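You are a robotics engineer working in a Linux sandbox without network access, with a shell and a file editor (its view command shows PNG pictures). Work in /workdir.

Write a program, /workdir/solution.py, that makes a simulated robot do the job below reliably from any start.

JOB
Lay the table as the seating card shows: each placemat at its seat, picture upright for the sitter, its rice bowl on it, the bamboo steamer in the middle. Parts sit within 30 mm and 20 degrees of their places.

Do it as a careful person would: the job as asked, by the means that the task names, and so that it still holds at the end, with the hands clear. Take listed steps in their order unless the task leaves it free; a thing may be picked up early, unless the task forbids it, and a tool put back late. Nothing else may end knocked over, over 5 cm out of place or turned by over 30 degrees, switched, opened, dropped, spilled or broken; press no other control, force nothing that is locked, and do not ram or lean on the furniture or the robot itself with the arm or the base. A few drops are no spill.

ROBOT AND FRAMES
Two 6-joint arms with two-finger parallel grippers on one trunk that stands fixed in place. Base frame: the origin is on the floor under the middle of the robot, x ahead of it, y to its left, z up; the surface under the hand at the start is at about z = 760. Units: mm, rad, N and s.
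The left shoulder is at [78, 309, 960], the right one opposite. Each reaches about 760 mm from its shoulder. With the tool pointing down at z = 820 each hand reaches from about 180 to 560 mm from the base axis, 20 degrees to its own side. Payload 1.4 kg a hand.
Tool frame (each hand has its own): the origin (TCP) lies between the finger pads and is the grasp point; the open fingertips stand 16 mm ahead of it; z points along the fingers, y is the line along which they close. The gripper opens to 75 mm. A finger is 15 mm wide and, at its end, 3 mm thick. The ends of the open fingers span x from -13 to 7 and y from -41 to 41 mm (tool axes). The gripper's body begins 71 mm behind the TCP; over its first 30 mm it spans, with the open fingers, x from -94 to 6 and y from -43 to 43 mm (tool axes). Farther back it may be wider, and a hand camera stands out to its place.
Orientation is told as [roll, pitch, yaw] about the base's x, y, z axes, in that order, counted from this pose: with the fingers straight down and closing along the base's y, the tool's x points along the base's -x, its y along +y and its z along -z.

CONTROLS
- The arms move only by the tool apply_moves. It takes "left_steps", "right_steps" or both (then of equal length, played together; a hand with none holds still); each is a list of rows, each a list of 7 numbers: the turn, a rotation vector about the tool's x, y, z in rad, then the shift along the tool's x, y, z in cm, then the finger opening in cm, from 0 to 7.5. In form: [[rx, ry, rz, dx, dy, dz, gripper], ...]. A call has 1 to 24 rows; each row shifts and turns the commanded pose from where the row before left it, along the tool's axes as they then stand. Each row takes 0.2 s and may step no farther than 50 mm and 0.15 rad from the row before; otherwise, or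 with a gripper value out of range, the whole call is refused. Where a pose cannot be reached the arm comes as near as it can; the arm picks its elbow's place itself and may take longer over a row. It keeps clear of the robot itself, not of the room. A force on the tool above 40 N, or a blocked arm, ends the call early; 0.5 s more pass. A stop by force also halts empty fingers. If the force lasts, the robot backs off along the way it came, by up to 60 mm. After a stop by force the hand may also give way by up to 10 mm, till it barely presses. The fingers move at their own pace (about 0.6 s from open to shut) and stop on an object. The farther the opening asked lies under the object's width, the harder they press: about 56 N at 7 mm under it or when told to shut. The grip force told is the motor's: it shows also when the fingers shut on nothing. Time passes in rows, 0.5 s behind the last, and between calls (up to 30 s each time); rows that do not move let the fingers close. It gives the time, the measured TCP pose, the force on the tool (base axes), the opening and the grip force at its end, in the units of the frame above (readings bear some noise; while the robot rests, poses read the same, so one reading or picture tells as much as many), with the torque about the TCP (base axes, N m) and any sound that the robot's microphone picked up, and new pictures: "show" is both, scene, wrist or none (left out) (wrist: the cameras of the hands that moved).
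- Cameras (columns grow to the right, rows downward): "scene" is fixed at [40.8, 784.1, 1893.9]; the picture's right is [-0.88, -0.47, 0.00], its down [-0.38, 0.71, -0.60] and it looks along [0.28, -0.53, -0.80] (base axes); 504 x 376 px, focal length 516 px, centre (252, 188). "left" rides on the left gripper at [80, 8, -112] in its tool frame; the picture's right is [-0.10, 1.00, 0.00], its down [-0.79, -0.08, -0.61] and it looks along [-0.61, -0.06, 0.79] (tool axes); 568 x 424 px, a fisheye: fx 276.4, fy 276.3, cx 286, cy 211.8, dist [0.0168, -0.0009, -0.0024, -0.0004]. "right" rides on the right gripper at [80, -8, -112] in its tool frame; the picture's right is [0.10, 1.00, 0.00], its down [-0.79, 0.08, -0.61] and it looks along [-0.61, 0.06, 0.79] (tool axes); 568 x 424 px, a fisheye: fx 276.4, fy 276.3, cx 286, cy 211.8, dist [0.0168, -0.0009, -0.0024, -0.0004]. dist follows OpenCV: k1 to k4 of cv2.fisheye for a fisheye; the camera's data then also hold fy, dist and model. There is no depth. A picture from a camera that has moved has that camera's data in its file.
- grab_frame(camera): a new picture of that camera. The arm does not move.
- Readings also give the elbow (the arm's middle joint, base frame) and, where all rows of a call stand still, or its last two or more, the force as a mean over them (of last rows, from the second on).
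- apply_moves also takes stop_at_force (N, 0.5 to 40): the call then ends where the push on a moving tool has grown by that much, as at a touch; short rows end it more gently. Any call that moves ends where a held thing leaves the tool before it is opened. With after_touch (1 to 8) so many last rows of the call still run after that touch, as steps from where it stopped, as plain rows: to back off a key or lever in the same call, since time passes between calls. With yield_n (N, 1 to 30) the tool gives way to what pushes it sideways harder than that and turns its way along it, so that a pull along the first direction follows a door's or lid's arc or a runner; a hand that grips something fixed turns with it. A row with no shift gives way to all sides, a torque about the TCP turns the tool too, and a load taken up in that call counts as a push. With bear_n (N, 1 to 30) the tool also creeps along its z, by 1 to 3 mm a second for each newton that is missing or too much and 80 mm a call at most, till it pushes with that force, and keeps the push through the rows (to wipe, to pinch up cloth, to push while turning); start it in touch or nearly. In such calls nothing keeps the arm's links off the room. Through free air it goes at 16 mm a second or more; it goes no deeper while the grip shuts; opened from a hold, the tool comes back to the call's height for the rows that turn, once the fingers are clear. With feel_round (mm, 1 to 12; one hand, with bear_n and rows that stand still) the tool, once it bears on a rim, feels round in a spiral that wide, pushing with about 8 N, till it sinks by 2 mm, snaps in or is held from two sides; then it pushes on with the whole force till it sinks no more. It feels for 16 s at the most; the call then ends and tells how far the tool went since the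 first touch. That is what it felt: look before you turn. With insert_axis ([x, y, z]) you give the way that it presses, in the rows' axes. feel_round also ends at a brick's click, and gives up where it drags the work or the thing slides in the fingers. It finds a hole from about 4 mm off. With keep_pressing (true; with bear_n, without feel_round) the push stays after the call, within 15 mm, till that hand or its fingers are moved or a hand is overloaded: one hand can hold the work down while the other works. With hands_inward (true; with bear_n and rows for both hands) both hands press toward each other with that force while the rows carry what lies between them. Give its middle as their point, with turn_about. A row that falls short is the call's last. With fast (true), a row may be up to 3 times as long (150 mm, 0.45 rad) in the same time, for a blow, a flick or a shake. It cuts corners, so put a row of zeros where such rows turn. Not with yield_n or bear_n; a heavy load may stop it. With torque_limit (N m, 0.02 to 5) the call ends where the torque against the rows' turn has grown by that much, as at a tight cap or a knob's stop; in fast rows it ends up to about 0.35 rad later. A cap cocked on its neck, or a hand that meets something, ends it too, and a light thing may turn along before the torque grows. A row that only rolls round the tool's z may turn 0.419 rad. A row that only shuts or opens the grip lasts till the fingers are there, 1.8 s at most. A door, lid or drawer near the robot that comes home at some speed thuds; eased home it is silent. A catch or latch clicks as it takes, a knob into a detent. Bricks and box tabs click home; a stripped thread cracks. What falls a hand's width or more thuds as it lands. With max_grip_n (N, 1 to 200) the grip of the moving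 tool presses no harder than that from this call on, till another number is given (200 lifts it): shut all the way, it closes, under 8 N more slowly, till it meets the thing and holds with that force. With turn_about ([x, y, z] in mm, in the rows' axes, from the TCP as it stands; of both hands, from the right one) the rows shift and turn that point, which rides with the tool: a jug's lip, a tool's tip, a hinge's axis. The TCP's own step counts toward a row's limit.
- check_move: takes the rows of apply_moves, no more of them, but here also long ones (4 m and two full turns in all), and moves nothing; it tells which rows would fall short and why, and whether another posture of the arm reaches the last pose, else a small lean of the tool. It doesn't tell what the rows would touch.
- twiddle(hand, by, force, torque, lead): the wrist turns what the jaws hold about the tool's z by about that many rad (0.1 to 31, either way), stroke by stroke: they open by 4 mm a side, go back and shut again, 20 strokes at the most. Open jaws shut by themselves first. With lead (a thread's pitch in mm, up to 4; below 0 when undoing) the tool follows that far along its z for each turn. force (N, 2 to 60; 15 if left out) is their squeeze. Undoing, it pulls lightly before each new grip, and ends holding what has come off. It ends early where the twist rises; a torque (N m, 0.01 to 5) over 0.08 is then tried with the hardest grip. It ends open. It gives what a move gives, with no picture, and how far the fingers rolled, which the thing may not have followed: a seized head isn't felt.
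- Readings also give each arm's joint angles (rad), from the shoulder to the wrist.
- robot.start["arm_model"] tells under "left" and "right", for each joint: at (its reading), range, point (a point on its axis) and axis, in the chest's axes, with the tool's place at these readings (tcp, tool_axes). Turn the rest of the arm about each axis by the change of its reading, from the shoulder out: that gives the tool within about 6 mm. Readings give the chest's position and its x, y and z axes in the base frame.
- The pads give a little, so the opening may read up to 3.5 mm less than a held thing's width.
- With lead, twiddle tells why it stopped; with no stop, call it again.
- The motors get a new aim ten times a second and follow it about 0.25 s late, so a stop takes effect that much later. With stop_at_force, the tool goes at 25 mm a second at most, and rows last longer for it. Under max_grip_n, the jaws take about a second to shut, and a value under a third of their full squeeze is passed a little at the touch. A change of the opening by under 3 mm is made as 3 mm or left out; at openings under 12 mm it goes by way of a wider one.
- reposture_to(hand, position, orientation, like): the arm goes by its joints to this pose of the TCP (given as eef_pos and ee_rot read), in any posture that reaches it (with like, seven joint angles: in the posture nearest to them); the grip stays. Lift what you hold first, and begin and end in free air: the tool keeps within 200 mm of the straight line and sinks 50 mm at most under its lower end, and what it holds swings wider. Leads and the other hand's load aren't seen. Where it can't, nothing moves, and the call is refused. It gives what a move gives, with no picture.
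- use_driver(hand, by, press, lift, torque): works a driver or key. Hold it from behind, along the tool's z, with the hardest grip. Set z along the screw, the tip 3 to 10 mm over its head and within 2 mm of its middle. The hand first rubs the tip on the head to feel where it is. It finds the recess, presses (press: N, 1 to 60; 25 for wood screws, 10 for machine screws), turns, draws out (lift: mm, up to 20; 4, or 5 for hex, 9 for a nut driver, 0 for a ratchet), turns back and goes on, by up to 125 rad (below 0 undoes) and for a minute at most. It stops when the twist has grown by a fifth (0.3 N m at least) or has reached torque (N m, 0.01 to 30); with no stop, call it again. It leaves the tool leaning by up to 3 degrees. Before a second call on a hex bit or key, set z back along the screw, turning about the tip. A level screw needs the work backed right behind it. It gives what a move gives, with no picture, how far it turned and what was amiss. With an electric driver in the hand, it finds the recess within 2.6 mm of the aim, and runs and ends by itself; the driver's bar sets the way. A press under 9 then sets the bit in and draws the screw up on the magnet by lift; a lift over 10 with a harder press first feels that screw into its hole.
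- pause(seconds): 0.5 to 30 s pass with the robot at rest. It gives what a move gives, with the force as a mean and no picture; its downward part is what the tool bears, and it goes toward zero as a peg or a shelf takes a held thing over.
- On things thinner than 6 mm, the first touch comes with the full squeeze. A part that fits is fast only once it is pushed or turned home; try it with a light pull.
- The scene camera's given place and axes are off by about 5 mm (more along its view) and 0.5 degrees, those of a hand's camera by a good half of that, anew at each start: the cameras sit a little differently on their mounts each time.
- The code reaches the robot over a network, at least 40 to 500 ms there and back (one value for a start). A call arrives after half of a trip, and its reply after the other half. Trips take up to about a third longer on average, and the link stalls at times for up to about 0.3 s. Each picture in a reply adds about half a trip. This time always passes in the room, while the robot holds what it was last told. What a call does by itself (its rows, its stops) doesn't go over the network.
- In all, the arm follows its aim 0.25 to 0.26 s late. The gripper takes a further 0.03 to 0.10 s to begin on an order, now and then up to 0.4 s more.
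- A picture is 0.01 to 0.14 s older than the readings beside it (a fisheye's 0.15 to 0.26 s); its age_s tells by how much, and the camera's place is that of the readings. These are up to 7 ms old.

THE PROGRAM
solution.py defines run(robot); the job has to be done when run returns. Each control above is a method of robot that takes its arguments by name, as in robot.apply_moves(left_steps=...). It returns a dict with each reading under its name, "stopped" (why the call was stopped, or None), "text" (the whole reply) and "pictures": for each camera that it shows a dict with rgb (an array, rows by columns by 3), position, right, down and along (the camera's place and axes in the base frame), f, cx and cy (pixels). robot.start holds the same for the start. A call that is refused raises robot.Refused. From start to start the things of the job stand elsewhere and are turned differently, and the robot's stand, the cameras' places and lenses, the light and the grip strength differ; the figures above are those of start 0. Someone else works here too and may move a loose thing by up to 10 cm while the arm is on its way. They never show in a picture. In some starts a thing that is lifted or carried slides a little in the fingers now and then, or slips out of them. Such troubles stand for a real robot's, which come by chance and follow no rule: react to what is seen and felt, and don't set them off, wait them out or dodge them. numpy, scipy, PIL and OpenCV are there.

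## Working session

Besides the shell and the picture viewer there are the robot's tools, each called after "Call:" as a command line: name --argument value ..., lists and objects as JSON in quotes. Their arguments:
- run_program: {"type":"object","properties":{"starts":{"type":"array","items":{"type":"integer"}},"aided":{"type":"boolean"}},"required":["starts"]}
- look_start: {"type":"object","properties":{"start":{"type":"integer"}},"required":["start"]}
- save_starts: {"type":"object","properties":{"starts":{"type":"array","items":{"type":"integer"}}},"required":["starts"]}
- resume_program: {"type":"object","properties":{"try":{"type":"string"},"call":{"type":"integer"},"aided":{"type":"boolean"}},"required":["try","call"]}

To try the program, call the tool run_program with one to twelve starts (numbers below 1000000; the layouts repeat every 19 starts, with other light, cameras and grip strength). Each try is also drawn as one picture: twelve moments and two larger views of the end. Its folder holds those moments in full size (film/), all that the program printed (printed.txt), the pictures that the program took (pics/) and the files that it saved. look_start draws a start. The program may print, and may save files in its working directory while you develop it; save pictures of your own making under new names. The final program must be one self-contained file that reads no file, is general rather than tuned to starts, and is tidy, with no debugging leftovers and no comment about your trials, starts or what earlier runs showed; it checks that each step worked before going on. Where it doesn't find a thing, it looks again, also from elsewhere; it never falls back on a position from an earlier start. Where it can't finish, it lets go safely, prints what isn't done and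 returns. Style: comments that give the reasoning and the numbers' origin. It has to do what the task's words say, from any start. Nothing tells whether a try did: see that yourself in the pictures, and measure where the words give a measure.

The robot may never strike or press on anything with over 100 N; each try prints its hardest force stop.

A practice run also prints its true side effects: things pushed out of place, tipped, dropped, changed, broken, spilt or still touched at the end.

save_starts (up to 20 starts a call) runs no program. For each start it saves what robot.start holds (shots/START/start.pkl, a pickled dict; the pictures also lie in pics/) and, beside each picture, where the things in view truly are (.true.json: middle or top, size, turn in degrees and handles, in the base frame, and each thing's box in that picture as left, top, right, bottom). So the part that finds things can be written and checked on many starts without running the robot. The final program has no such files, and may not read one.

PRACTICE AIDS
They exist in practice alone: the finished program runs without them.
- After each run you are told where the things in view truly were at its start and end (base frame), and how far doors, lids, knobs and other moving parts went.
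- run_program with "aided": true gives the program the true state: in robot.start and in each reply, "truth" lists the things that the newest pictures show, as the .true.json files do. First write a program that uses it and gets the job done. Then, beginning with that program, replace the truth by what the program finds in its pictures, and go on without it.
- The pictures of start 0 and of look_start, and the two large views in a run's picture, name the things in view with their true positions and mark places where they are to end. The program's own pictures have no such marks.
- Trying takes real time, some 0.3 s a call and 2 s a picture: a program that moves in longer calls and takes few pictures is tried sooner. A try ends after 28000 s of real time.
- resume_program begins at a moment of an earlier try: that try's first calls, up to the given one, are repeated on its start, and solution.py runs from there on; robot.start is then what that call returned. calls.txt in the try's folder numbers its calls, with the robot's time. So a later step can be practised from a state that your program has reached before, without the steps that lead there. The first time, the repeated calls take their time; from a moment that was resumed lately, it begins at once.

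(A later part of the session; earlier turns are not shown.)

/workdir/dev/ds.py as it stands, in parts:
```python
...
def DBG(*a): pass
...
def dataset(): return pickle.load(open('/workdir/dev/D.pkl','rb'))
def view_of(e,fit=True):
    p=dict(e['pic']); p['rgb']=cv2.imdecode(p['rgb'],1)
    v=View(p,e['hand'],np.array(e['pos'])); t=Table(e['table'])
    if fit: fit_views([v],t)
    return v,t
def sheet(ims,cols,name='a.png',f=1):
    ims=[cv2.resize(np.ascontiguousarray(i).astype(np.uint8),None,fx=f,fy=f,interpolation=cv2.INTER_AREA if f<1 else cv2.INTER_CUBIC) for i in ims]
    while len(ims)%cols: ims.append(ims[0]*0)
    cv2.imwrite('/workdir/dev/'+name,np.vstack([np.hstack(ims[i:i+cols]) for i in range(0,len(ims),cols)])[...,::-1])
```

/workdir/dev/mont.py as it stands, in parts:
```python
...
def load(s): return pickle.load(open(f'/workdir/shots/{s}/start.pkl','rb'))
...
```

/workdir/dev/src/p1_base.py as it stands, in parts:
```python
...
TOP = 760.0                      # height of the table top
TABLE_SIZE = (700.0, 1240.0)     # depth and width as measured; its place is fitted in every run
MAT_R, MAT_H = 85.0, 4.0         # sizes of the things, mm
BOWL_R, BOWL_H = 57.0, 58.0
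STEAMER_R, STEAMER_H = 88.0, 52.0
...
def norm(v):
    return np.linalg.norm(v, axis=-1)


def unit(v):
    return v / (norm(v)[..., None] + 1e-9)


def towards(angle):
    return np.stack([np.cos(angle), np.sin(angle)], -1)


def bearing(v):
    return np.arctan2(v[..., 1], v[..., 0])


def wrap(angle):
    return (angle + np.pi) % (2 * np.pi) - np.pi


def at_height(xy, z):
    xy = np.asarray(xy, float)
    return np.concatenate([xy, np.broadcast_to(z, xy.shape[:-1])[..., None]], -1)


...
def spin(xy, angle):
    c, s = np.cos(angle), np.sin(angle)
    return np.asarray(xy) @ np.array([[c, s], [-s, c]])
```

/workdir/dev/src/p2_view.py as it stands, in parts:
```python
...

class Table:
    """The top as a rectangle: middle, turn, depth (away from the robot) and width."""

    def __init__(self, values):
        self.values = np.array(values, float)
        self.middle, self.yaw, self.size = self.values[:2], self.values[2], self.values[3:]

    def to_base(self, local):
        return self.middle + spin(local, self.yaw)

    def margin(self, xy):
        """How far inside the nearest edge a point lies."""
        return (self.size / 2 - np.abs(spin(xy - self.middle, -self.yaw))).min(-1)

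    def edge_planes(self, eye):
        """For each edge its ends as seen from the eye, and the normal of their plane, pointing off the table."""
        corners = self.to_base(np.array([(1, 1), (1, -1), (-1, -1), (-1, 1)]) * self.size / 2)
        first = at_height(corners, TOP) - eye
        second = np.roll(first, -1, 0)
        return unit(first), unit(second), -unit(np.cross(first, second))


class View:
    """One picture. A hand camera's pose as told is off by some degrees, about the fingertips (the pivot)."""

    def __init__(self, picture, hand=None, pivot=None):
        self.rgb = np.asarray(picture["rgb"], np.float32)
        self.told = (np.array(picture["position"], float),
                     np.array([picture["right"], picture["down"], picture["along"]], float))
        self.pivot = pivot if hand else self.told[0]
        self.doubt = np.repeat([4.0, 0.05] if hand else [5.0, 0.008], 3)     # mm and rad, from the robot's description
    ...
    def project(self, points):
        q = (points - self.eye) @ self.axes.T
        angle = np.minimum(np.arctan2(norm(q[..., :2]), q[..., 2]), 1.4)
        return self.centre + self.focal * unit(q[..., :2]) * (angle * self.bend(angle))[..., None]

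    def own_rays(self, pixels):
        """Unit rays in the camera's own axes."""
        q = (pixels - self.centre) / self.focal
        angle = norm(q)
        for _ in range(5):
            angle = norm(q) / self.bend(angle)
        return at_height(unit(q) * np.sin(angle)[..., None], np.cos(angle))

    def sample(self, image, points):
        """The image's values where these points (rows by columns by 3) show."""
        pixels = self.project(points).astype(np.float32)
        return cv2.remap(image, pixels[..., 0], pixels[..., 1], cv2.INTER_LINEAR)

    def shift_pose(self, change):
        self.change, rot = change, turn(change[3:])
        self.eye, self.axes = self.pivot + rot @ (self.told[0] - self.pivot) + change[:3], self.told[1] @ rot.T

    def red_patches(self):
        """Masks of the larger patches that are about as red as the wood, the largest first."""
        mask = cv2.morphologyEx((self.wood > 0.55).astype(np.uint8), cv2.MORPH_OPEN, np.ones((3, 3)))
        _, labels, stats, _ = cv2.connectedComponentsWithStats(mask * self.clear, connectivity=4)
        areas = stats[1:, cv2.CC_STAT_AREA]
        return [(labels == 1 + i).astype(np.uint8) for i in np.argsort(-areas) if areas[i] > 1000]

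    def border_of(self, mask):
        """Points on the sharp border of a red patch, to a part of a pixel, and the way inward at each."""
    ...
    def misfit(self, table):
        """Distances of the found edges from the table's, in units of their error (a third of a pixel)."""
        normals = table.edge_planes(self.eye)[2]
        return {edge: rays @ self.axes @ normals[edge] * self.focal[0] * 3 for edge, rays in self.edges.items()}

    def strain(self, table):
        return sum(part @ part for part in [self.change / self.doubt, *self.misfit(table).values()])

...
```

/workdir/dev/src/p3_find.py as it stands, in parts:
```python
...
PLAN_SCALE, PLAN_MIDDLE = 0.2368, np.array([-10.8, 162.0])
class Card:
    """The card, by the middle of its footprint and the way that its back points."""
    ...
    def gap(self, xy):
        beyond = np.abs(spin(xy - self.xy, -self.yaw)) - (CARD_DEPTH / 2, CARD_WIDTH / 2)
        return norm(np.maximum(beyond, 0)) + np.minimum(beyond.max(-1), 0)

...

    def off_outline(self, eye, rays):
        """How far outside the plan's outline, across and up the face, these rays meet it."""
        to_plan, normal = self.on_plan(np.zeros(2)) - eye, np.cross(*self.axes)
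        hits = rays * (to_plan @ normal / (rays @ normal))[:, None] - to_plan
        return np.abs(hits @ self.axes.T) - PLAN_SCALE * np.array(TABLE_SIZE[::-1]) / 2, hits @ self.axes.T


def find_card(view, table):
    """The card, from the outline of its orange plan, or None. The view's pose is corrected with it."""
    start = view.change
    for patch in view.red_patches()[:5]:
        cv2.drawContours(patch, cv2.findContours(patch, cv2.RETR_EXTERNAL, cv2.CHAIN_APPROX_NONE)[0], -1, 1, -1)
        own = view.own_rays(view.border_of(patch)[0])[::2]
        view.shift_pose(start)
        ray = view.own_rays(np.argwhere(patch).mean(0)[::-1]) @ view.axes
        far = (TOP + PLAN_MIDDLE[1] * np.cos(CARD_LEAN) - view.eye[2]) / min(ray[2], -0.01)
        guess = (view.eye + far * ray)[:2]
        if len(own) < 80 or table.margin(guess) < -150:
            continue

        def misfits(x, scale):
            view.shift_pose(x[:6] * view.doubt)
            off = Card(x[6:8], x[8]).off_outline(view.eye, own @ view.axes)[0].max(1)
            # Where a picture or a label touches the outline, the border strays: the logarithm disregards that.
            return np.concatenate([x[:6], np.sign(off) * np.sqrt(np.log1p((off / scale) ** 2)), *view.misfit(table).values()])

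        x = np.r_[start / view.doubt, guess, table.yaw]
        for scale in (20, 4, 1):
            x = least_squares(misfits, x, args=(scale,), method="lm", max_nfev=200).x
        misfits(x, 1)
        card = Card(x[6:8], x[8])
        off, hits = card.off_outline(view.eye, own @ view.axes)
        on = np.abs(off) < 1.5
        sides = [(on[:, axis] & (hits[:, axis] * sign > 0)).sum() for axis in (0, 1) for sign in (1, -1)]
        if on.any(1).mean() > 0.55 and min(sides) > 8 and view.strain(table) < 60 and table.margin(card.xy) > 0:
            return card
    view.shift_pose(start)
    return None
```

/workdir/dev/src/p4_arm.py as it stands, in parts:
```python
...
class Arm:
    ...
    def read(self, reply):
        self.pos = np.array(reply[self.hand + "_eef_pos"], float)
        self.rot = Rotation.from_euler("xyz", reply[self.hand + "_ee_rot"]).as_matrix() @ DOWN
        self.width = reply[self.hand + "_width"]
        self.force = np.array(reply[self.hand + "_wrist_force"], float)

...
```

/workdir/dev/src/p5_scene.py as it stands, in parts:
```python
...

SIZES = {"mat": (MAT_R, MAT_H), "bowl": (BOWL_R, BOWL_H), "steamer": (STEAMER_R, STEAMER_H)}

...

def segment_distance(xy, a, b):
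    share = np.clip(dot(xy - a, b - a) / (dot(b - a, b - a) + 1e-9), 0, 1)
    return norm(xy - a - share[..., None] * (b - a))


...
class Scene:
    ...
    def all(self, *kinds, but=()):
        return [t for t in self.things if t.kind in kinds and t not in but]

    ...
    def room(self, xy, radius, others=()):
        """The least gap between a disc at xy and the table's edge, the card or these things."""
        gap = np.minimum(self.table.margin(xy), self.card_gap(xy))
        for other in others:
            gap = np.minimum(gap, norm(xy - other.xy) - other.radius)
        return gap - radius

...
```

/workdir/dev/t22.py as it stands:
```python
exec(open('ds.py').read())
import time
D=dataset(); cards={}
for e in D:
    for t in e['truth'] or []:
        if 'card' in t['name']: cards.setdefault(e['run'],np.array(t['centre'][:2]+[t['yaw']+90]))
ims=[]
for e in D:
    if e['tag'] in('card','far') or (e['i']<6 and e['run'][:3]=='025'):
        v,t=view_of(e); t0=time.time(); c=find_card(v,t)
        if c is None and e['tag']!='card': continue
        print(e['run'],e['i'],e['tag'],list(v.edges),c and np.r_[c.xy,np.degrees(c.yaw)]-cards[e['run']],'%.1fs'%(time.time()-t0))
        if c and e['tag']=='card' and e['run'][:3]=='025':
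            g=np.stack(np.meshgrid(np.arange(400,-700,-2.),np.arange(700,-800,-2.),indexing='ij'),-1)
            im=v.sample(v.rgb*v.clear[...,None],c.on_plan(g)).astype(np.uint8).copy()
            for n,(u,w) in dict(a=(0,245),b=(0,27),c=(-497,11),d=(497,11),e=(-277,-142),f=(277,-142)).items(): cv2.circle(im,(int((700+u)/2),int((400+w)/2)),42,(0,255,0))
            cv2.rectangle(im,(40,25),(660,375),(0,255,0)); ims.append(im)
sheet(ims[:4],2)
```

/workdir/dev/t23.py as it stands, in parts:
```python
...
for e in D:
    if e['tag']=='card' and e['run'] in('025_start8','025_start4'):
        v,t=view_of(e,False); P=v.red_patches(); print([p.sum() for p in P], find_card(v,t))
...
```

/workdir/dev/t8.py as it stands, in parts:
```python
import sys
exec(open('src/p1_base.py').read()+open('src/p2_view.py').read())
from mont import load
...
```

View /workdir/dev/a.png

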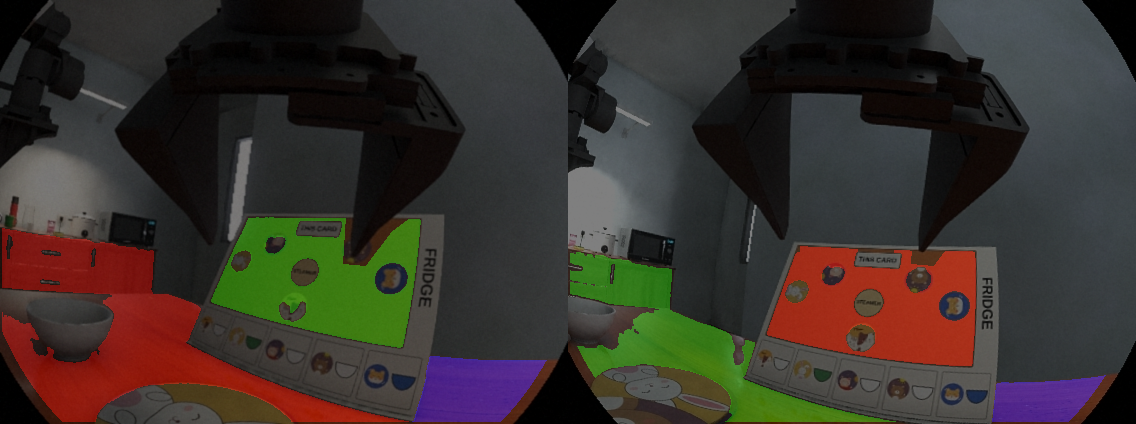

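```bash
cd /workdir/dev; cat >> src/p3_find.py <<'E'


# ---------------------------------------------------------------- finding round things

SIZES = {"mat": (MAT_R, MAT_H), "bowl": (BOWL_R, BOWL_H), "steamer": (STEAMER_R, STEAMER_H)}
SIGHT = 760.0                    # farther from a hand camera, a pixel covers too much of the table
AROUND = np.arange(120) * np.pi / 60
RADII = np.arange(6.0, 77.0, 5.0)        # where a mat's picture is compared
# The legend under the plan, in the plan's own millimetres: its row, the first mat, the pitch, a mat's radius,
# and the way from a mat to its bowl.
LEGEND_X, LEGEND_Y, LEGEND_WIDTH, LEGEND_R, LEGEND_BOWL = -498.0, 572.0, 1380.0, 57.0, np.array([-2.0, -124.0])


class Thing:
    def __init__(self, kind, xy, shown=0.0):
        self.kind, self.xy = kind, np.array(xy, float)
        self.radius, self.height = SIZES[kind]
        self.shown = shown       # the share of its rim that was in the picture
        self.seat = None         # of a mat: the seat that shows its picture, once that is known
        self.askew = None        # of a mat: how far it has yet to turn
        self.below = []          # of a mat: the mats that it lies on
        self.tints = []          # of a bowl: the colour of its outside, from each view that showed it
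        self.buns = []           # of the steamer: light spots in it, from its middle
        self.fresh = False       # seen well since a hand last touched anything
        self.done = False        # has been found in its place
        self.misses = []         # how far from its aim it came to stand


class Seat:
    def __init__(self, xy, picture):
        self.xy, self.picture = xy, picture
        self.tint = None         # of its bowl


class Flat:
    """A picture laid out on a square grid. locate() tells where a point of the grid lies in the room."""

    def __init__(self, view, low, high, cell, locate):
        self.low, self.cell = np.array(low), cell
        self.xy = np.stack(np.meshgrid(*(np.arange(a, b, cell) for a, b in zip(low, high)), indexing="ij"), -1)
        points = locate(self.xy)
        self.rgb, self.wood = view.sample(view.rgb, points), view.sample(view.wood, points)
        self.seen = (view.sample(view.clear, points) > 0) & (norm(points - view.eye) < SIGHT)
        # Edges as complex numbers with twice their angle, so that light-dark and dark-light count alike,
        # and with a size that levels off, so that a faint edge counts nearly as much as a strong one.
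        along_x, along_y = np.gradient(cv2.GaussianBlur(np.sqrt(self.rgb), (0, 0), 0.7), axis=(0, 1))
        twice = ((along_x + 1j * along_y) ** 2).sum(-1)
        self.edge = twice / (np.abs(twice) + 0.5)

    def at(self, image, xy):
        index = ((xy - self.low) / self.cell).astype(np.float32).reshape(-1, xy.shape[-2], 2)
        values = cv2.remap(image.astype(np.float32), index[..., 1], index[..., 0], cv2.INTER_LINEAR)
        return values.reshape(xy.shape[:-1] + image.shape[2:])

    def offsets(self, radius):
        steps = self.cell * np.arange(-int(radius / self.cell) - 3, int(radius / self.cell) + 4)
        return np.stack(np.meshgrid(steps, steps, indexing="ij"), -1)

    def mean(self, image, weights, total):
        return cv2.filter2D(image.astype(np.float32), -1, weights / total, borderType=cv2.BORDER_CONSTANT)

    def disc_share(self, mask, radius):
        """For every cell, the share of the disc round it that lies in the mask."""
        disc = 1.0 * (norm(self.offsets(radius)) < radius)
        return self.mean(mask, disc, disc.sum())

    def ring_merit(self, radius, mask):
        """For every cell, the share of the ring round it that runs along edges, less some for each part that doesn't."""
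        offsets = self.offsets(radius)
        ring, twice = np.exp(-(norm(offsets) - radius) ** 2 / self.cell ** 2), 2 * bearing(offsets)
        return sum(self.mean(part * mask, ring * wave, ring.sum())
                   for part, wave in ((self.edge.real, np.cos(twice)), (self.edge.imag, np.sin(twice)), (-0.3, 1)))

    def peak(self, merit):
        """The best cell's merit, and its place to a part of a cell."""
        index = np.unravel_index(merit.argmax(), merit.shape)
        near = tuple(slice(max(i - 2, 0), i + 3) for i in index)
        weights = np.maximum(merit[near] - 0.9 * merit[index], 0) + 1e-9
        return merit[index], (self.xy[near] * weights[..., None]).sum((0, 1)) / weights.sum()

    def rim_edge(self, xy, radius):
        """How well an edge runs along each part of a circle."""
        rim = xy + radius * towards(AROUND)
        return self.at(self.edge.real, rim) * np.cos(2 * AROUND) + self.at(self.edge.imag, rim) * np.sin(2 * AROUND)

    def picture(self, xy, mask, scale=1.0, blur=0.1, angle=0.0):
        """The colours on rings round xy, smoothed within the mask, and how much each counts."""
        rings = xy + scale * RADII[:, None, None] * towards(AROUND + angle)
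        weight, rgb = (cv2.GaussianBlur(image.astype(np.float32), (0, 0), blur / self.cell)
                       for image in (mask, self.rgb * mask[..., None]))
        return (self.at(rgb / (weight[..., None] + 1e-6), rings),
                (self.at(weight, rings) > 0.8) * RADII[:, None] / (RADII.sum() * len(AROUND)))


def compare(colours, weights, picture):
    """How unlike a picture these colours are at the best, and by what angle they are turned against it."""
    turned = np.stack([np.roll(picture, shift, 1) for shift in range(len(AROUND))])
    own, mixed, other = ((weights[..., None] * a * b).sum((-3, -2)) + 1e-9
                         for a, b in ((colours, colours), (colours, turned), (turned, turned)))
    # The light differs freely, its colour by a tenth at the most.
    gain = mixed.sum(1, keepdims=True) / other.sum(1, keepdims=True)
    gain = np.clip(mixed / other, 0.9 * gain, 1.1 * gain)
    unlike = np.sqrt(np.maximum((own - 2 * gain * mixed + gain ** 2 * other).sum(1), 0) / own.sum())
    return unlike.min(), wrap(AROUND[unlike.argmin()])


def tint_of(rgb):
    """A colour apart from its brightness."""
    return np.median(rgb / (rgb.sum(-1, keepdims=True) + 1), 0)


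def read_card(view, card, table):
    """The seats and the steamer's place, or None if the picture doesn't show all of that clearly."""
    flat = Flat(view, (-600, -780), (400, 680), 4.0, card.on_plan)
    on_plan = (np.abs(flat.xy) < np.array(TABLE_SIZE) / 2 - 20).all(-1)
    merit = flat.ring_merit(MAT_R, flat.seen) * on_plan
    spots = []
    while merit.max() > 0.22:
        spots.append(flat.peak(merit)[1])
        merit[norm(flat.xy - spots[-1]) < 2 * MAT_R] = 0
    if len(spots) < 2 or not flat.seen[on_plan].all():
        return None
    middle = spots.pop(norm(np.array(spots)).argmin())
    seats = [Seat(table.to_base(xy), flat.picture(xy, flat.seen, angle=-table.yaw)[0]) for xy in spots]
    cells = [np.array([LEGEND_X, LEGEND_Y - i * LEGEND_WIDTH / len(seats)]) for i in range(len(seats))]
    shown = [flat.picture(xy, flat.seen, LEGEND_R / MAT_R) for xy in cells]
    unlike = np.array([[compare(*icon, seat.picture)[0] for icon in shown] for seat in seats])
    DBG("card", np.array(spots), middle, (100 * unlike).round())
    for seat, row, i in zip(seats, unlike, linear_sum_assignment(unlike)[1]):
        bowl = cells[i] + LEGEND_BOWL + 15 * towards(AROUND)
        if row[i] > 0.16 or shown[i][1].sum() < 0.9 or flat.at(flat.seen, bowl).min() < 1:
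            return None
        seat.tint = tint_of(flat.at(flat.rgb, bowl))
    return seats, table.to_base(middle)


def hidden(view, points, things, card):
    """Which of these points lie behind the tall things or the card."""
    gaps = [np.ones(points.shape[:-1])]
    for rise in (2, 12, 24, 36, 48, 60, 120, 200):
        share = np.maximum(TOP + rise - points[..., 2], 0) / (view.eye[2] - points[..., 2])
        xy = points[..., :2] + share[..., None] * (view.eye - points)[..., :2]
        # A bowl widens from a foot of 30 mm.
        gaps += [norm(xy - t.xy) - 5 - (min(t.radius, 30 + 0.8 * rise) if t.kind == "bowl" else t.radius)
                 for t in things if rise <= 60]
        gaps += [card.gap(xy) - 8] if card else []
    return np.min(gaps, 0) < 0


def lay_flat(view, table, height):
    reach = np.abs(spin(table.size / 2 * [(1, 1), (1, -1)], table.yaw)).max(0)
    return Flat(view, table.middle - reach, table.middle + reach, 2.0, lambda xy: at_height(xy, TOP + height))


def find_tall(view, table, card):
    """The bowls and the steamer, by their rims: a bowl is pale inside, the steamer tan."""
    found = []
    for kind in ("steamer", "bowl"):
        radius, height = SIZES[kind]
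        flat = lay_flat(view, table, height)
        red, green, blue = np.moveaxis(flat.rgb, -1, 0)
        pale = flat.rgb.max(-1) - flat.rgb.min(-1) < 0.25 * flat.rgb.max(-1)
        right = pale if kind == "bowl" else (flat.wood < 0.8) & (blue < 0.72 * green) & (green < red)
        inside = flat.disc_share(flat.seen, radius - 4) + 1e-3
        merit = flat.ring_merit(radius - (0.5 if kind == "bowl" else 1), flat.seen)
        merit *= ((flat.disc_share(right & flat.seen, radius - 4) / inside > (0.93 if kind == "bowl" else 0.45))
                  & (inside > 0.4) & (table.margin(flat.xy) > 25))
        merit *= card.gap(flat.xy) > radius - 15 if card else 1
        for thing in found:
            merit[norm(flat.xy - thing.xy) < thing.radius + radius - 15] = 0
        while merit.max() > 0.1:
            best, xy = flat.peak(merit)
            merit[norm(flat.xy - xy) < 2 * radius - 15] = 0
            found.append(Thing(kind, xy, flat.at(flat.seen, xy + radius * towards(AROUND)).mean()))
            found[-1].merit = best
    return found
E
python3 - <<'E'
s=open('src/p5_scene.py').read()
a=s.index('SIZES = {'); b=s.index('def segment_distance')
s=s[:a]+s[b:]; open('src/p5_scene.py','w').write(s)
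E
cat >> ds.py <<'E'
def cards_of(D):
    cur={}
    for e in D:
        for t in e['truth'] or []:
            if 'card' in t['name']: cur.setdefault(e['run'],Card(t['centre'][:2],np.radians(t['yaw']+90)))
    st={}
    for e in D:
        for t in e['truth'] or []:
            if 'card' in t['name']: cur[e['run']]=Card(t['centre'][:2],np.radians(t['yaw']+90))
            if t['name'][-3:]=='mat' or 'steamer' in t['name']: st.setdefault(e['run'],{})[t['name']]=t
        e['card']=cur[e['run']]; e['state']=dict(st.get(e['run'],{}))
E
cat > t24.py <<'E'
exec(open('ds.py').read())
import sys,time
D=dataset(); cards_of(D); R=[]
for n,e in enumerate(D):
    if n%2!=int(sys.argv[1]) or e['tag']=='card' or not e['truth']: continue
    v,t=view_of(e); F=find_tall(v,t,e['card'])
    T=[(x['name'].split()[-1],np.array(x['centre'][:2])) for x in e['truth'] if x['name'].split()[-1] in('bowl','steamer')]
    for f in F:
        d=min([(norm(xy-f.xy),i) for i,(k,xy) in enumerate(T) if k==f.kind]+[(999,-1)])
        R.append((n,f.kind,e['tag'],f.merit,f.shown,d[0],norm(at_height(f.xy,815)-v.eye),*f.xy))
    for k,xy in T:
        rim=at_height(xy+SIZES[k][0]*towards(AROUND),815)[None]; sh=(v.sample(v.clear,rim)>0).mean(); dist=norm(at_height(xy,815)-v.eye)
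        if sh>.6 and dist<650 and not any(f.kind==k and norm(f.xy-xy)<25 for f in F): R.append((n,k,e['tag'],-1,sh,0,dist,*xy))
pickle.dump(R,open(f'/tmp/R{sys.argv[1]}.pkl','wb'))
E
cat > t25.py <<'E'
import pickle,numpy as np
R=pickle.load(open('/tmp/R0.pkl','rb'))+pickle.load(open('/tmp/R1.pkl','rb'))
for k in('bowl','steamer'):
    A=np.array([(r[0],r[2]=='hover')+r[3:] for r in R if r[1]==k],float)
    ok=A[(A[:,2]>0)&(A[:,4]<30)]; bad=A[(A[:,2]>0)&(A[:,4]>=30)]; miss=A[A[:,2]<0]
    print(k,len(ok),len(bad),len(miss))
    for lo,hi in((0,250),(250,400),(400,500),(500,600),(600,800)):
        m=(ok[:,5]>lo)&(ok[:,5]<=hi)&(ok[:,3]>.7)
        if m.any(): print(' dist',lo,m.sum(),'err',np.percentile(ok[m,4],[50,90,100]).round(1),'merit',np.percentile(ok[m,2],[0,10,50]).round(2))
    np.set_printoptions(precision=2,suppress=True,linewidth=200)
    print('bad',bad[np.argsort(-bad[:,2])][:14]); print('miss',miss[:14])
E
export OMP_NUM_THREADS=1; time (python3 t24.py 0 & python3 t24.py 1; wait); python3 t25.py
```

```text
bowl 344 12 14
 dist 0 21 err [ 4.9 12.6 20.9] merit [0.33 0.34 0.49]
 dist 250 86 err [ 4.8  9.7 21.5] merit [0.22 0.37 0.47]
 dist 400 43 err [ 7.9 12.6 22.3] merit [0.22 0.29 0.41]
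 dist 500 40 err [ 7.4 19.1 28.7] merit [0.14 0.28 0.39]
 dist 600 26 err [11.4 17.  29.6] merit [0.14 0.18 0.29]
bad [[ 172.      0.      0.26    0.67   30.44  646.71  239.37  424.7 ]
 [ 153.      0.      0.23    1.     31.7   453.84  241.57  213.48]
 [  97.      0.      0.19    1.     30.03  459.59  277.05  256.45]
 [ 153.      0.      0.19    0.84   42.81  589.32  443.14  377.77]
 [ 133.      0.      0.18    0.81   31.65  528.79  504.23  263.29]
 [ 133.      0.      0.18    1.     30.04  459.58  250.77  192.9 ]
 [  34.      0.      0.18    0.47   36.08  706.99  345.48 -556.03]
 [ 153.      0.      0.16    1.     38.45  634.31  232.64  429.97]
 [  97.      0.      0.15    1.     33.8   640.31  264.26  468.91]
 [  95.      0.      0.15    1.     43.26  633.55  492.04  410.1 ]
 [ 118.      1.      0.14    0.69   40.78  727.74  284.34  341.72]
 [ 133.      0.      0.12    1.     34.44  626.46  293.36  399.69]]
miss [[ 30.     1.    -1.     1.     0.   602.25 340.   219.  ]
 [ 60.     1.    -1.     1.     0.   643.22 688.   284.  ]
 [118.     1.    -1.     1.     0.   587.64 276.   197.  ]
 [172.     0.    -1.     0.82   0.   620.79 254.   398.  ]
 [282.     0.    -1.     0.69   0.   285.03 280.   454.  ]
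 [ 95.     0.    -1.     1.     0.   598.82 502.   368.  ]
 [ 97.     0.    -1.     1.     0.   438.27 293.   231.  ]
 [ 97.     0.    -1.     1.     0.   612.22 280.   439.  ]
 [133.     0.    -1.     1.     0.   436.96 266.   167.  ]
 [133.     0.    -1.     1.     0.   598.03 309.   369.  ]
 [133.     0.    -1.     0.74   0.   505.7  509.   232.  ]
 [153.     0.    -1.     1.     0.   430.8  259.   187.  ]
 [153.     0.    -1.     1.     0.   603.09 254.   398.  ]
 [153.     0.    -1.     0.71   0.   558.84 459.   338.  ]]
steamer 89 3 2
 dist 0 7 err [ 5.7 10.  10. ] merit [0.32 0.34 0.38]
 dist 250 32 err [ 4.7  9.2 12.4] merit [0.27 0.3  0.35]
 dist 400 5 err [ 7.8 16.2 17.9] merit [0.33 0.34 0.35]
 dist 500 11 err [ 8.4 11.2 14.1] merit [0.24 0.27 0.31]
 dist 600 6 err [ 6.7 13.3 16.7] merit [0.26 0.32 0.38]
bad [[ 99.     0.     0.14   0.45 469.97 439.05 462.77 157.16]
 [148.     0.     0.13   0.45 450.31 405.65 436.68 105.98]
 [227.     0.     0.12   0.67 498.01 390.14 480.42 157.88]]
miss [[   1.      0.     -1.      1.      0.    636.02  590.   -387.  ]
 [  23.      0.     -1.      1.      0.    637.23  590.   -387.  ]]
real	1m11.340s
user	2m7.938s
sys	0m9.226s
```

```bash
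cd /workdir/dev; cat > t26.py <<'E'
exec(open('ds.py').read())
D=dataset(); cards_of(D); ims=[]
R=pickle.load(open('/tmp/R0.pkl','rb'))+pickle.load(open('/tmp/R1.pkl','rb'))
big=sorted({r[0] for r in R if r[3]>.2 and 13<r[5]<60 and r[6]<480})
print(big)
for n in big:
    e=D[n]; v,t=view_of(e); print(n,e['run'],e['i'],e['tag'],e['hand'],list(v.edges),v.change[:3],np.degrees(v.change[3:]),'err',[round(r[5]) for r in R if r[0]==n and r[3]>0])
for n in (97,133,153,95,99,148):
    e=D[n]; v,t=view_of(e); im=v.rgb.astype(np.uint8).copy()
    c=t.to_base(np.array([(1,1),(1,-1),(-1,-1),(-1,1),(1,1)])*t.size/2)
    for a,b in zip(c,c[1:]):
        for p in v.project(at_height(np.linspace(a,b,60),TOP)): cv2.circle(im,tuple(p.astype(int)),1,(0,255,0),-1)
    for ed in v.edges.values():
        for p in v.project(v.eye+ed@v.axes): cv2.circle(im,tuple(p.astype(int)),5,(0,255,255),1)
    ims.append(im[::-1,::-1])
sheet(ims,3)
E
python3 t26.py
```

```text
[34, 35, 80, 81, 82, 83, 139, 153, 172, 180, 199, 208, 224, 276]
34 025_start0 12  left [0, 2] [-5.7 -0.3  5.3] [ 2.2 -0.3 -2.2] err [19, 14, 36]
35 025_start0 13  left [0, 2] [-5.4 -0.3  4.3] [ 2.3 -0.5 -1.9] err [14]
80 025_start4 8 hover right [0, 1, 2] [-15.    2.    0.2] [ 1.9  0.7 -1.6] err [19, 21, 11]
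81 025_start4 9  right [0, 1, 2] [-13.9   1.4   4.1] [ 1.7  1.5 -1.7] err [15, 20, 10]
82 025_start4 10 hover right [0, 1, 2] [-12.8   3.    3.8] [ 1.8  1.7 -2. ] err [13, 17]
83 025_start4 11  right [0, 1, 2] [-15.5   2.2   5.1] [ 2.1  1.2 -1.3] err [14, 22]
139 025_start12 11  right [1] [-0.   0.4 -0.4] [1.9 0.7 0.6] err [12, 17]
153 025_start16 5  right [0] [-0.4 -0.  -0.6] [-3.   3.   1.8] err [22, 32, 43, 38]
172 025_start16 24  right [0] [-0.3 -0.  -0.5] [-2.8  2.7  1.7] err [22, 30]
180 025_start16 32  right [0, 3] [ 0.2 -0.   0.2] [-4.1  3.3 -0.2] err [15, 17, 13]
199 020_start1 1 near left [0, 2] [-0.6 -0.   0.5] [-0.6 -0.5  1.7] err [13, 7, 5]
208 020_start2 1 near left [0, 2] [-3.6 -0.3  2.6] [-2.4 -2.2 -0.9] err [13, 21]
224 020_start4 8 rest right [0, 1, 2] [-4.1 -0.4  1. ] [ 0.6  1.5 -1.1] err [14, 10, 3]
276 020_start16 6 near right [0, 2, 3] [ 1.2 -0.6 -3.1] [-4.5  1.6  0.8] err [18, 7, 8]
```

View /workdir/dev/a.png

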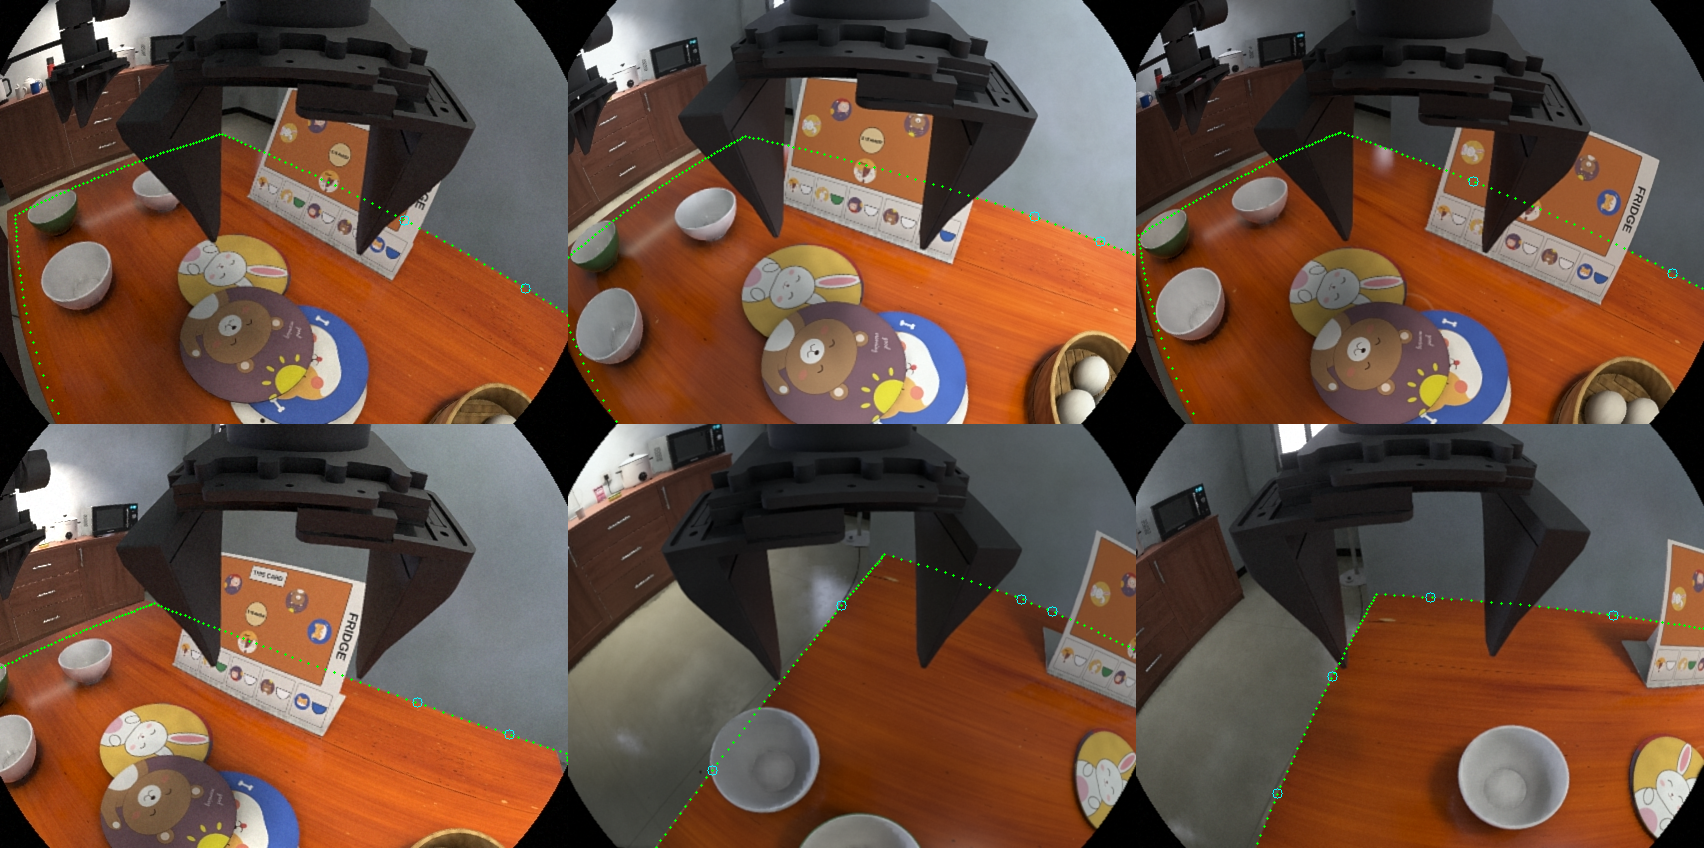

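```bash
cd /workdir/dev; cat >> src/p3_find.py <<'E'


def find_mats(view, table, card, tall, seats):
    """The mats by their rims, also those that peep out from under others; their order; their pictures."""
    flat = lay_flat(view, table, MAT_H)
    rows, columns = np.nonzero(flat.seen & (table.margin(flat.xy) > 4))
    free = np.zeros_like(flat.seen)
    free[rows, columns] = ~hidden(view, at_height(flat.xy[rows, columns], TOP + MAT_H), tall, card)
    inside = flat.disc_share(free, MAT_R - 4)
    possible = (inside > 0.15) & (flat.disc_share(free & (flat.wood > 0.8), MAT_R - 4) < 0.02 + 0.15 * inside)
    possible &= table.margin(flat.xy) > 60
    mats, unexplained = [], free.copy()
    while len(mats) < len(seats):
        best, xy = flat.peak(flat.ring_merit(MAT_R, unexplained) * possible)
        if best < 0.07:
            break
        mats.append(Thing("mat", xy, flat.at(free, xy + MAT_R * towards(AROUND)).mean()))
        mats[-1].merit = best
        # Its own side shows too, towards the camera.
        side = (view.eye[:2] - xy) * MAT_H / (view.eye[2] - TOP)
        unexplained &= segment_distance(flat.xy, xy, xy + side) > MAT_R + 3

    def rim_within(mat, other):
        rim = mat.xy + MAT_R * towards(AROUND)
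        within = (norm(rim - other.xy) < MAT_R - 3) & (flat.at(free, rim) > 0.5)
        return flat.rim_edge(mat.xy, MAT_R)[within].sum() / (within.sum() + 3)

    # Of two that overlap, the upper is the one whose rim shows inside the other.
    for i, first in enumerate(mats):
        for second in mats[i + 1:]:
            if norm(first.xy - second.xy) < 2 * MAT_R - 4:
                upper, lower = (first, second) if rim_within(first, second) >= rim_within(second, first) else (second, first)
                upper.below.append(lower)
    for mat in mats:
        mask = free & (norm(flat.xy - mat.xy) < MAT_R - 1)
        for upper in mats:
            if mat in upper.below:
                mask &= norm(flat.xy - upper.xy) > MAT_R + 5
        colours, weights = flat.picture(mat.xy, mask, blur=4.0)
        fits = sorted((*compare(colours, weights, seat.picture), i) for i, seat in enumerate(seats))
        mat.fits, mat.weight = fits, weights.sum()
        if weights.sum() > 0.25 and fits[0][0] < min(0.2, 0.75 * fits[1][0]):
            mat.seat, mat.askew = seats[fits[0][2]], -fits[0][1]
    for mat in mats:
        # One that lies on others is nearer to the camera than the grid.
        levels = bool(mat.below) + any(lower.below for lower in mat.below)
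        mat.xy += (view.eye[:2] - mat.xy) * levels * MAT_H / (view.eye[2] - TOP)
    return mats
E
cat >> ds.py <<'E'
NAMES={(0,245):('cat',-87),(-497,11):('rabbit',-177),(497,11):('dog',3),(-277,-142):('pink',93),(277,-142):('brown',93)}
def seats_of(D):
    # one reading per run (nearest usable card view), hidden parts tolerated
    import json
    im=cv2.imread('/workdir/runs/003_start0/pics/004_right.png')[...,::-1]; p=json.load(open('/workdir/runs/003_start0/pics/004_right.json')); p['rgb']=im
    R=np.array([p['right'],p['down'],p['along']]); 
    v=View(p,'right',np.array([540,-40,940.])); t=Table(D[0]['table']); c=find_card(v,t); out={}
    for run in {e['run'] for e in D}:
        t=Table([e for e in D if e['run']==run][0]['table']); seats,mid=read_card(v,c,t)
        for s in seats:
            l=spin(s.xy-t.middle,-t.yaw); s.name,s.yaw=NAMES[min(NAMES,key=lambda k:norm(np.array([-k[1],-k[0]])-l))]
        out[run]=seats
    return out
E
cat > t27.py <<'E'
exec(open('ds.py').read())
import sys,time
D=dataset(); cards_of(D)
if sys.argv[1]=='0':
    DBG=print; seats_of(D[:1]); DBG=lambda *a:0
S=seats_of(D); R=[]
for n,e in enumerate(D):
    if n%2!=int(sys.argv[1]) or e['tag']=='card' or not e['truth']: continue
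    v,t=view_of(e); F=find_tall(v,t,e['card']); M=find_mats(v,t,e['card'],F,S[e['run']])
    for m in M: m.nb=[M.index(b) for b in m.below]
    R.append((n,v.eye,[dict(kind=f.kind,xy=f.xy,shown=f.shown,merit=f.merit) for f in F],[dict(xy=m.xy,shown=m.shown,merit=m.merit,name=m.seat and m.seat.name,yaw=m.seat and m.seat.yaw-np.degrees(m.askew),fits=[(a,S[e['run']][i].name) for a,b,i in m.fits],w=m.weight,below=m.nb) for m in M]))
pickle.dump(R,open(f'/tmp/M{sys.argv[1]}.pkl','wb'))
E
cat > t28.py <<'E'
exec(open('ds.py').read())
D=dataset(); cards_of(D)
R=sorted(pickle.load(open('/tmp/M0.pkl','rb'))+pickle.load(open('/tmp/M1.pkl','rb')),key=lambda r:r[0])
rows=[]; false=[]; wrong=[]; miss=[]; order=[]
for n,eye,F,M in R:
    e=D[n]; T=[t for k,t in e['state'].items() if k[-3:]=='mat']; now={t['name'] for t in e['truth']}
    C=np.array([[min(norm(m['xy']-t['centre'][:2]),60)+(15 if m['name'] and m['name']!=t['name'].split()[0] else 0)-5*(m['name']==t['name'].split()[0]) for t in T] for m in M]).reshape(len(M),len(T))
    got={}
    for i,j in zip(*linear_sum_assignment(C)):
        if C[i,j]<40: got[i]=T[j]
    for i,m in enumerate(M):
        dist=norm(at_height(m['xy'],764)-eye)
        if i not in got: false.append((n,e['tag'],round(m['merit'],2),round(float(m['shown']),2),round(dist),m['name'],round(m['w'],2),round(m['fits'][0][0],2))); continue
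        t=got[i]; nm=t['name'].split()[0]
        if m['name'] and m['name']!=nm: wrong.append((n,nm,m['name'],m['w'],m['fits'][:2]))
        rows.append((n,list(NAMES.values()).index([x for x in NAMES.values() if x[0]==nm][0]),dist,m['shown'],m['merit'],m['w'],norm(m['xy']-t['centre'][:2]),np.degrees(wrap(np.radians(m['yaw']-t['yaw']))) if m['name']==nm else np.nan,dict((b,a) for a,b in m['fits'])[nm],min(a for a,b in m['fits'] if b!=nm)))
        for b in m['below']:
            if b in got and got[b]['centre'][2]>t['centre'][2]: order.append((n,nm,got[b]['name'][:4],round(float(m['shown']),2),round(float(M[b]['shown']),2)))
    v=None
    for t in T:
        if t not in got.values() and norm(np.array(t['centre'])-eye)<560:
            v=v or view_of(e)[0]; sh=(v.sample(v.clear,at_height(t['centre'][:2]+85*towards(AROUND),764)[None])>0).mean()
            if sh>.75: miss.append((n,t['name'][:4],round(float(sh),2),round(norm(np.array(t['centre'])-eye))))
A=np.array(rows); np.set_printoptions(precision=2,suppress=True,linewidth=200)
print(len(A),'false',len(false),false[:25]); print('wrong',wrong); print('order',len(order),order[:20]); print('miss',len(miss),miss[:40])
for k,(nm,_) in enumerate(NAMES.values()):
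    a=A[(A[:,1]==k)&(A[:,5]>.7)&(A[:,2]<600)]
    if len(a): print(nm,len(a),'err',np.percentile(a[:,6],[50,90,100]),'yaw',np.nanpercentile(a[:,7],[0,10,50,90,100]),'unnamed',np.isnan(a[:,7]).sum(),'own',np.percentile(a[:,8],[50,90,100]),'other',np.percentile(a[:,9],[0,10,50]),'merit',np.percentile(a[:,4],[0,10,50]))
E
export OMP_NUM_THREADS=1; time (python3 t27.py 0 & python3 t27.py 1; wait); python3 t28.py
```

```text
Traceback (most recent call last):
  File "/workdir/dev/t27.py", line 6, in <module>
    S=seats_of(D); R=[]
  File "<string>", line 43, in seats_of
  File "<string>", line 404, in read_card
AttributeError: 'NoneType' object has no attribute 'on_plan'
Traceback (most recent call last):
  File "/workdir/dev/t27.py", line 5, in <module>
    DBG=print; seats_of(D[:1]); DBG=lambda *a:0
               ~~~~~~~~^^^^^^^
  File "<string>", line 43, in seats_of
  File "<string>", line 404, in read_card
AttributeError: 'NoneType' object has no attribute 'on_plan'

real	0m1.044s
user	0m1.597s
sys	0m0.416s
Traceback (most recent call last):
  File "/workdir/dev/t28.py", line 3, in <module>
    R=sorted(pickle.load(open('/tmp/M0.pkl','rb'))+pickle.load(open('/tmp/M1.pkl','rb')),key=lambda r:r[0])
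                         ~~~~^^^^^^^^^^^^^^^^^^^^
FileNotFoundError: [Errno 2] No such file or directory: '/tmp/M0.pkl'
```

```bash
cd /workdir/dev; cat > t29.py <<'E'
exec(open('ds.py').read())
import json
D=dataset()
src=open('src/p3_find.py').read(); f=src[src.index('def find_card'):src.index('# ---------------------------------------------------------------- finding round')]
f=f.replace("        if on.any(1)","        print(len(own),guess,x[6:],on.any(1).mean(),sides,view.strain(table))\n        if on.any(1)").replace("        if len(own) < 80","        print('guess',guess,ray,len(own))\n        if len(own) < 80"); exec(f)
im=cv2.imread('/workdir/runs/003_start0/pics/004_right.png')[...,::-1]; p=json.load(open('/workdir/runs/003_start0/pics/004_right.json')); p['rgb']=im; print({k:v for k,v in p.items() if k!='rgb'})
v=View(p,'right',np.array([540,-40,940.])); t=Table(D[0]['table']); c=find_card(v,t)
e=[e for e in D if e['tag']=='card' and e['run']=='025_start8'][0]; find_card(*view_of(e,False))
E
python3 t29.py
```

```text
{'position': [410.5, -47.6, 894.0], 'right': [-0.0341, 0.9959, -0.0844], 'down': [-0.3754, 0.0654, 0.9245], 'along': [0.9262, 0.0633, 0.3716], 'f': 276.4, 'cx': 286.0, 'cy': 211.8, 'fy': 276.3, 'dist': [0.0168, -0.0009, -0.0024, -0.0004], 'model': 'fisheye', 'age_s': 0.219}
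guess [-821.2 -149.2] [ 1.   0.1 -0. ] 338
guess [380.9 -66.1] [ 0.8  0.5 -0.3] 168
168 [380.9 -66.1] [ 556.8 -106.3    1.2] 1.0 [np.int64(0), np.int64(168), np.int64(0), np.int64(0)] 4.385311703638065e-36
guess [374.6 -22.1] [ 0.8 -0.6 -0.3] 98
98 [374.6 -22.1] [370.   82.3   0.3] 1.0 [np.int64(98), np.int64(0), np.int64(0), np.int64(0)] 1.701335948676918e-36
guess [380.4 -85. ] [ 0.6  0.8 -0.3] 66
guess [ 548.6 -108.7] [ 0.9  0.3 -0.2] 329
329 [ 548.6 -108.7] [423.8 -22.1  -0.3] 1.0 [np.int64(329), np.int64(0), np.int64(0), np.int64(0)] 2.5423454229256994e-41
guess [ 438.4 -100.8] [ 0.5  0.8 -0.3] 333
333 [ 438.4 -100.8] [ 560.2 -187.3    1.5] 1.0 [np.int64(0), np.int64(333), np.int64(0), np.int64(0)] 1.2401286851567547e-35
guess [ 454.3 -173.6] [ 0.9 -0.3 -0.4] 78
```

```bash
cd /workdir/dev; python3 - <<'E'
s=open('src/p2_view.py').read()
old=s[s.index("    def edge_planes(self, eye):"):s.index("class View:")]
new='''    def edge_planes(self, eye):
        return side_planes(at_height(self.to_base(CORNERS * self.size), TOP), eye)


'''
s=s.replace(old,new)
s=s.replace('''

class Table:''','''CORNERS = np.array([(1, 1), (1, -1), (-1, -1), (-1, 1)]) / 2


def side_planes(corners, eye):
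    """For each side of a rectangle its ends as seen from the eye, and the normal of their plane, pointing outward."""
    first, second = corners - eye, np.roll(corners, -1, 0) - eye
    return unit(first), unit(second), -unit(np.cross(first, second))


class Table:''',1)
open('src/p2_view.py','w').write(s)
s=open('src/p3_find.py').read()
old=s[s.index("    def off_outline"):s.index("# ---------------------------------------------------------------- finding round")]
new='''    def off_outline(self, view, own_rays):
        """By how many pixels these rays pass outside each side of the plan."""
        return own_rays @ view.axes @ side_planes(self.on_plan(CORNERS * TABLE_SIZE), view.eye)[2].T * view.focal[0]


def find_card(view, table):
    """The card, from the outline of its orange plan, or None. The view's pose is corrected with it."""
    start = view.change
    for patch in view.red_patches()[:5]:
        cv2.drawContours(patch, cv2.findContours(patch, cv2.RETR_EXTERNAL, cv2.CHAIN_APPROX_NONE)[0], -1, 1, -1)
        own = view.own_rays(view.border_of(patch)[0])[::2]
        view.shift_pose(start)
        # The patch's size tells roughly how far off it is.
        far = PLAN_SCALE * view.focal[0] * np.sqrt(0.8 * np.prod(TABLE_SIZE) / patch.sum())
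        guess = view.eye + far * view.own_rays(np.argwhere(patch).mean(0)[::-1]) @ view.axes
        if len(own) < 80 or table.margin(guess[:2]) < -150:
            continue

        def misfits(x, scale):
            view.shift_pose(x[:6] * view.doubt)
            off = Card(x[6:8], x[8]).off_outline(view, own).max(1)
            # Where a picture or a label touches the outline, the border strays: the logarithm disregards that.
            return np.concatenate([x[:6], np.sign(off) * np.sqrt(np.log1p((off / scale) ** 2)),
                                   *view.misfit(table).values()])

        x = np.r_[start / view.doubt, guess[:2], table.yaw]
        for scale in (15, 3, 0.7):
            x = least_squares(misfits, x, args=(scale,), method="lm", max_nfev=200).x
        misfits(x, 1)
        card = Card(x[6:8], x[8])
        on = np.abs(card.off_outline(view, own)) < 1
        if on.any(1).mean() > 0.55 and on.sum(0).min() > 8 and view.strain(table) < 60 and table.margin(card.xy) > 0:
            return card
    view.shift_pose(start)
    return None


'''
s=s.replace(old,new); open('src/p3_find.py','w').write(s)
E
python3 t22.py | awk '{printf "%s | ", $0} NR%2==0{print ""}'; export OMP_NUM_THREADS=1; time (python3 t27.py 0 & python3 t27.py 1; wait); python3 t28.py
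```

```text
021_start0 4 card [0] [-7.9 -5.1  0.5] 0.3s | 025_start0 0  [0, 3] [2.1 4.7 0.5] 0.6s | 
025_start0 4 card [0] [-10.3  -4.7   0.5] 0.5s | 025_start4 1  [0, 1] [-3.1 -7.1 -1.6] 0.3s | 
025_start4 4 card [0, 3] None 0.5s | 025_start7 1  [0, 1] [-1.2 -4.5 -0.9] 0.3s | 
025_start7 4 card [0] [-5.4 -7.8 -1.1] 0.3s | 025_start8 1  [0, 1] [ 0.3 -1.6  0. ] 0.4s | 
025_start8 3  [0] [ 1.1 -7.3 -0.2] 0.4s | 025_start8 4 card [] [13.  -6.7  0.2] 0.1s | 
025_start12 1  [0, 1] [ 4.9 -5.2 -1.2] 0.5s | 025_start12 4 card [0, 3] None 0.3s | 
025_start16 3  [0, 3] [-3.4  2.5 -0.6] 0.4s | 025_start16 4 card [0] [-6.3  0.5 -0.4] 0.3s | 
020_start1 0 far [0, 1] [ 4.3 -0.6  0. ] 0.3s | 020_start1 5 card [0] [0.4 1.3 0.4] 0.3s | 
020_start2 0 far [0, 1] [-5.3 12.8  0.3] 0.4s | 020_start2 5 card [0] [-5.6 -1.1  0.4] 0.3s | 
020_start4 0 far [0, 1] [-0.9 -5.3 -1.3] 0.4s | 020_start4 5 card [0] [-1.3 -6.  -0.5] 0.3s | 
020_start5 0 far [0, 1] [ 2.   1.4 -0.5] 0.4s | 020_start5 5 card [] [-0.2  2.8  1.5] 0.0s | 
020_start8 0 far [0, 1] [ 0.2  0.3 -0.4] 0.4s | 020_start8 4 far [0] [  2.7 -11.7  -0.4] 0.2s | 
020_start8 5 card [] [13.  -6.6  0.1] 0.0s | 020_start10 0 far [0, 1] [ 2.  -0.3 -0.2] 0.4s | 
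020_start10 4 far [0, 3] [-1.6 -5.  -0.4] 0.3s | 020_start10 5 card [] [-7.1 -7.5  0.5] 0.0s | 
020_start12 0 far [0, 1] [ 8.2 -2.5 -0.3] 0.3s | 020_start12 5 card [] [-4.9 -0.6 -0.4] 0.1s | 
020_start15 0 far [0, 1] [-0.6  5.6  1. ] 0.4s | 020_start15 4 far [0, 3] [-0.5  0.1  0.8] 0.2s | 
020_start15 5 card [] [ 4.1 -3.8 -0.2] 0.0s | 020_start16 0 far [0, 1] [-1.4  5.8 -0.2] 0.3s | 
020_start16 4 far [0, 3] [ 0.6  3.1 -0.3] 0.3s | 020_start16 5 card [] [-2.4  5.3  0.2] 0.1s | 
020_start18 0 far [0, 1] [1.3 2.1 1.3] 0.3s | 020_start18 4 far [0] [-2.7 -4.1  0.8] 0.3s | 
020_start18 5 card [] [-8.1 -7.8  0.8] 0.0s | card [[ -11.  -497.3]
 [-242.9    0. ]
 [ -11.9  496.9]] [-26.7  -0.2] [[42. 34. 31.]
 [ 7. 30. 29.]
 [28. 26. 20.]]Traceback (most recent call last):
  File "/workdir/dev/t27.py", line 5, in <module>
    DBG=print; seats_of(D[:1]); DBG=lambda *a:0
               ~~~~~~~~^^^^^^^
  File "<string>", line 43, in seats_of
TypeError: cannot unpack non-iterable NoneType object
Traceback (most recent call last):
  File "/workdir/dev/t27.py", line 6, in <module>
    S=seats_of(D); R=[]
  File "<string>", line 43, in seats_of
TypeError: cannot unpack non-iterable NoneType object

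real	0m0.776s
user	0m1.265s
sys	0m0.208s
Traceback (most recent call last):
  File "/workdir/dev/t28.py", line 3, in <module>
    R=sorted(pickle.load(open('/tmp/M0.pkl','rb'))+pickle.load(open('/tmp/M1.pkl','rb')),key=lambda r:r[0])
                         ~~~~^^^^^^^^^^^^^^^^^^^^
FileNotFoundError: [Errno 2] No such file or directory: '/tmp/M0.pkl'
```

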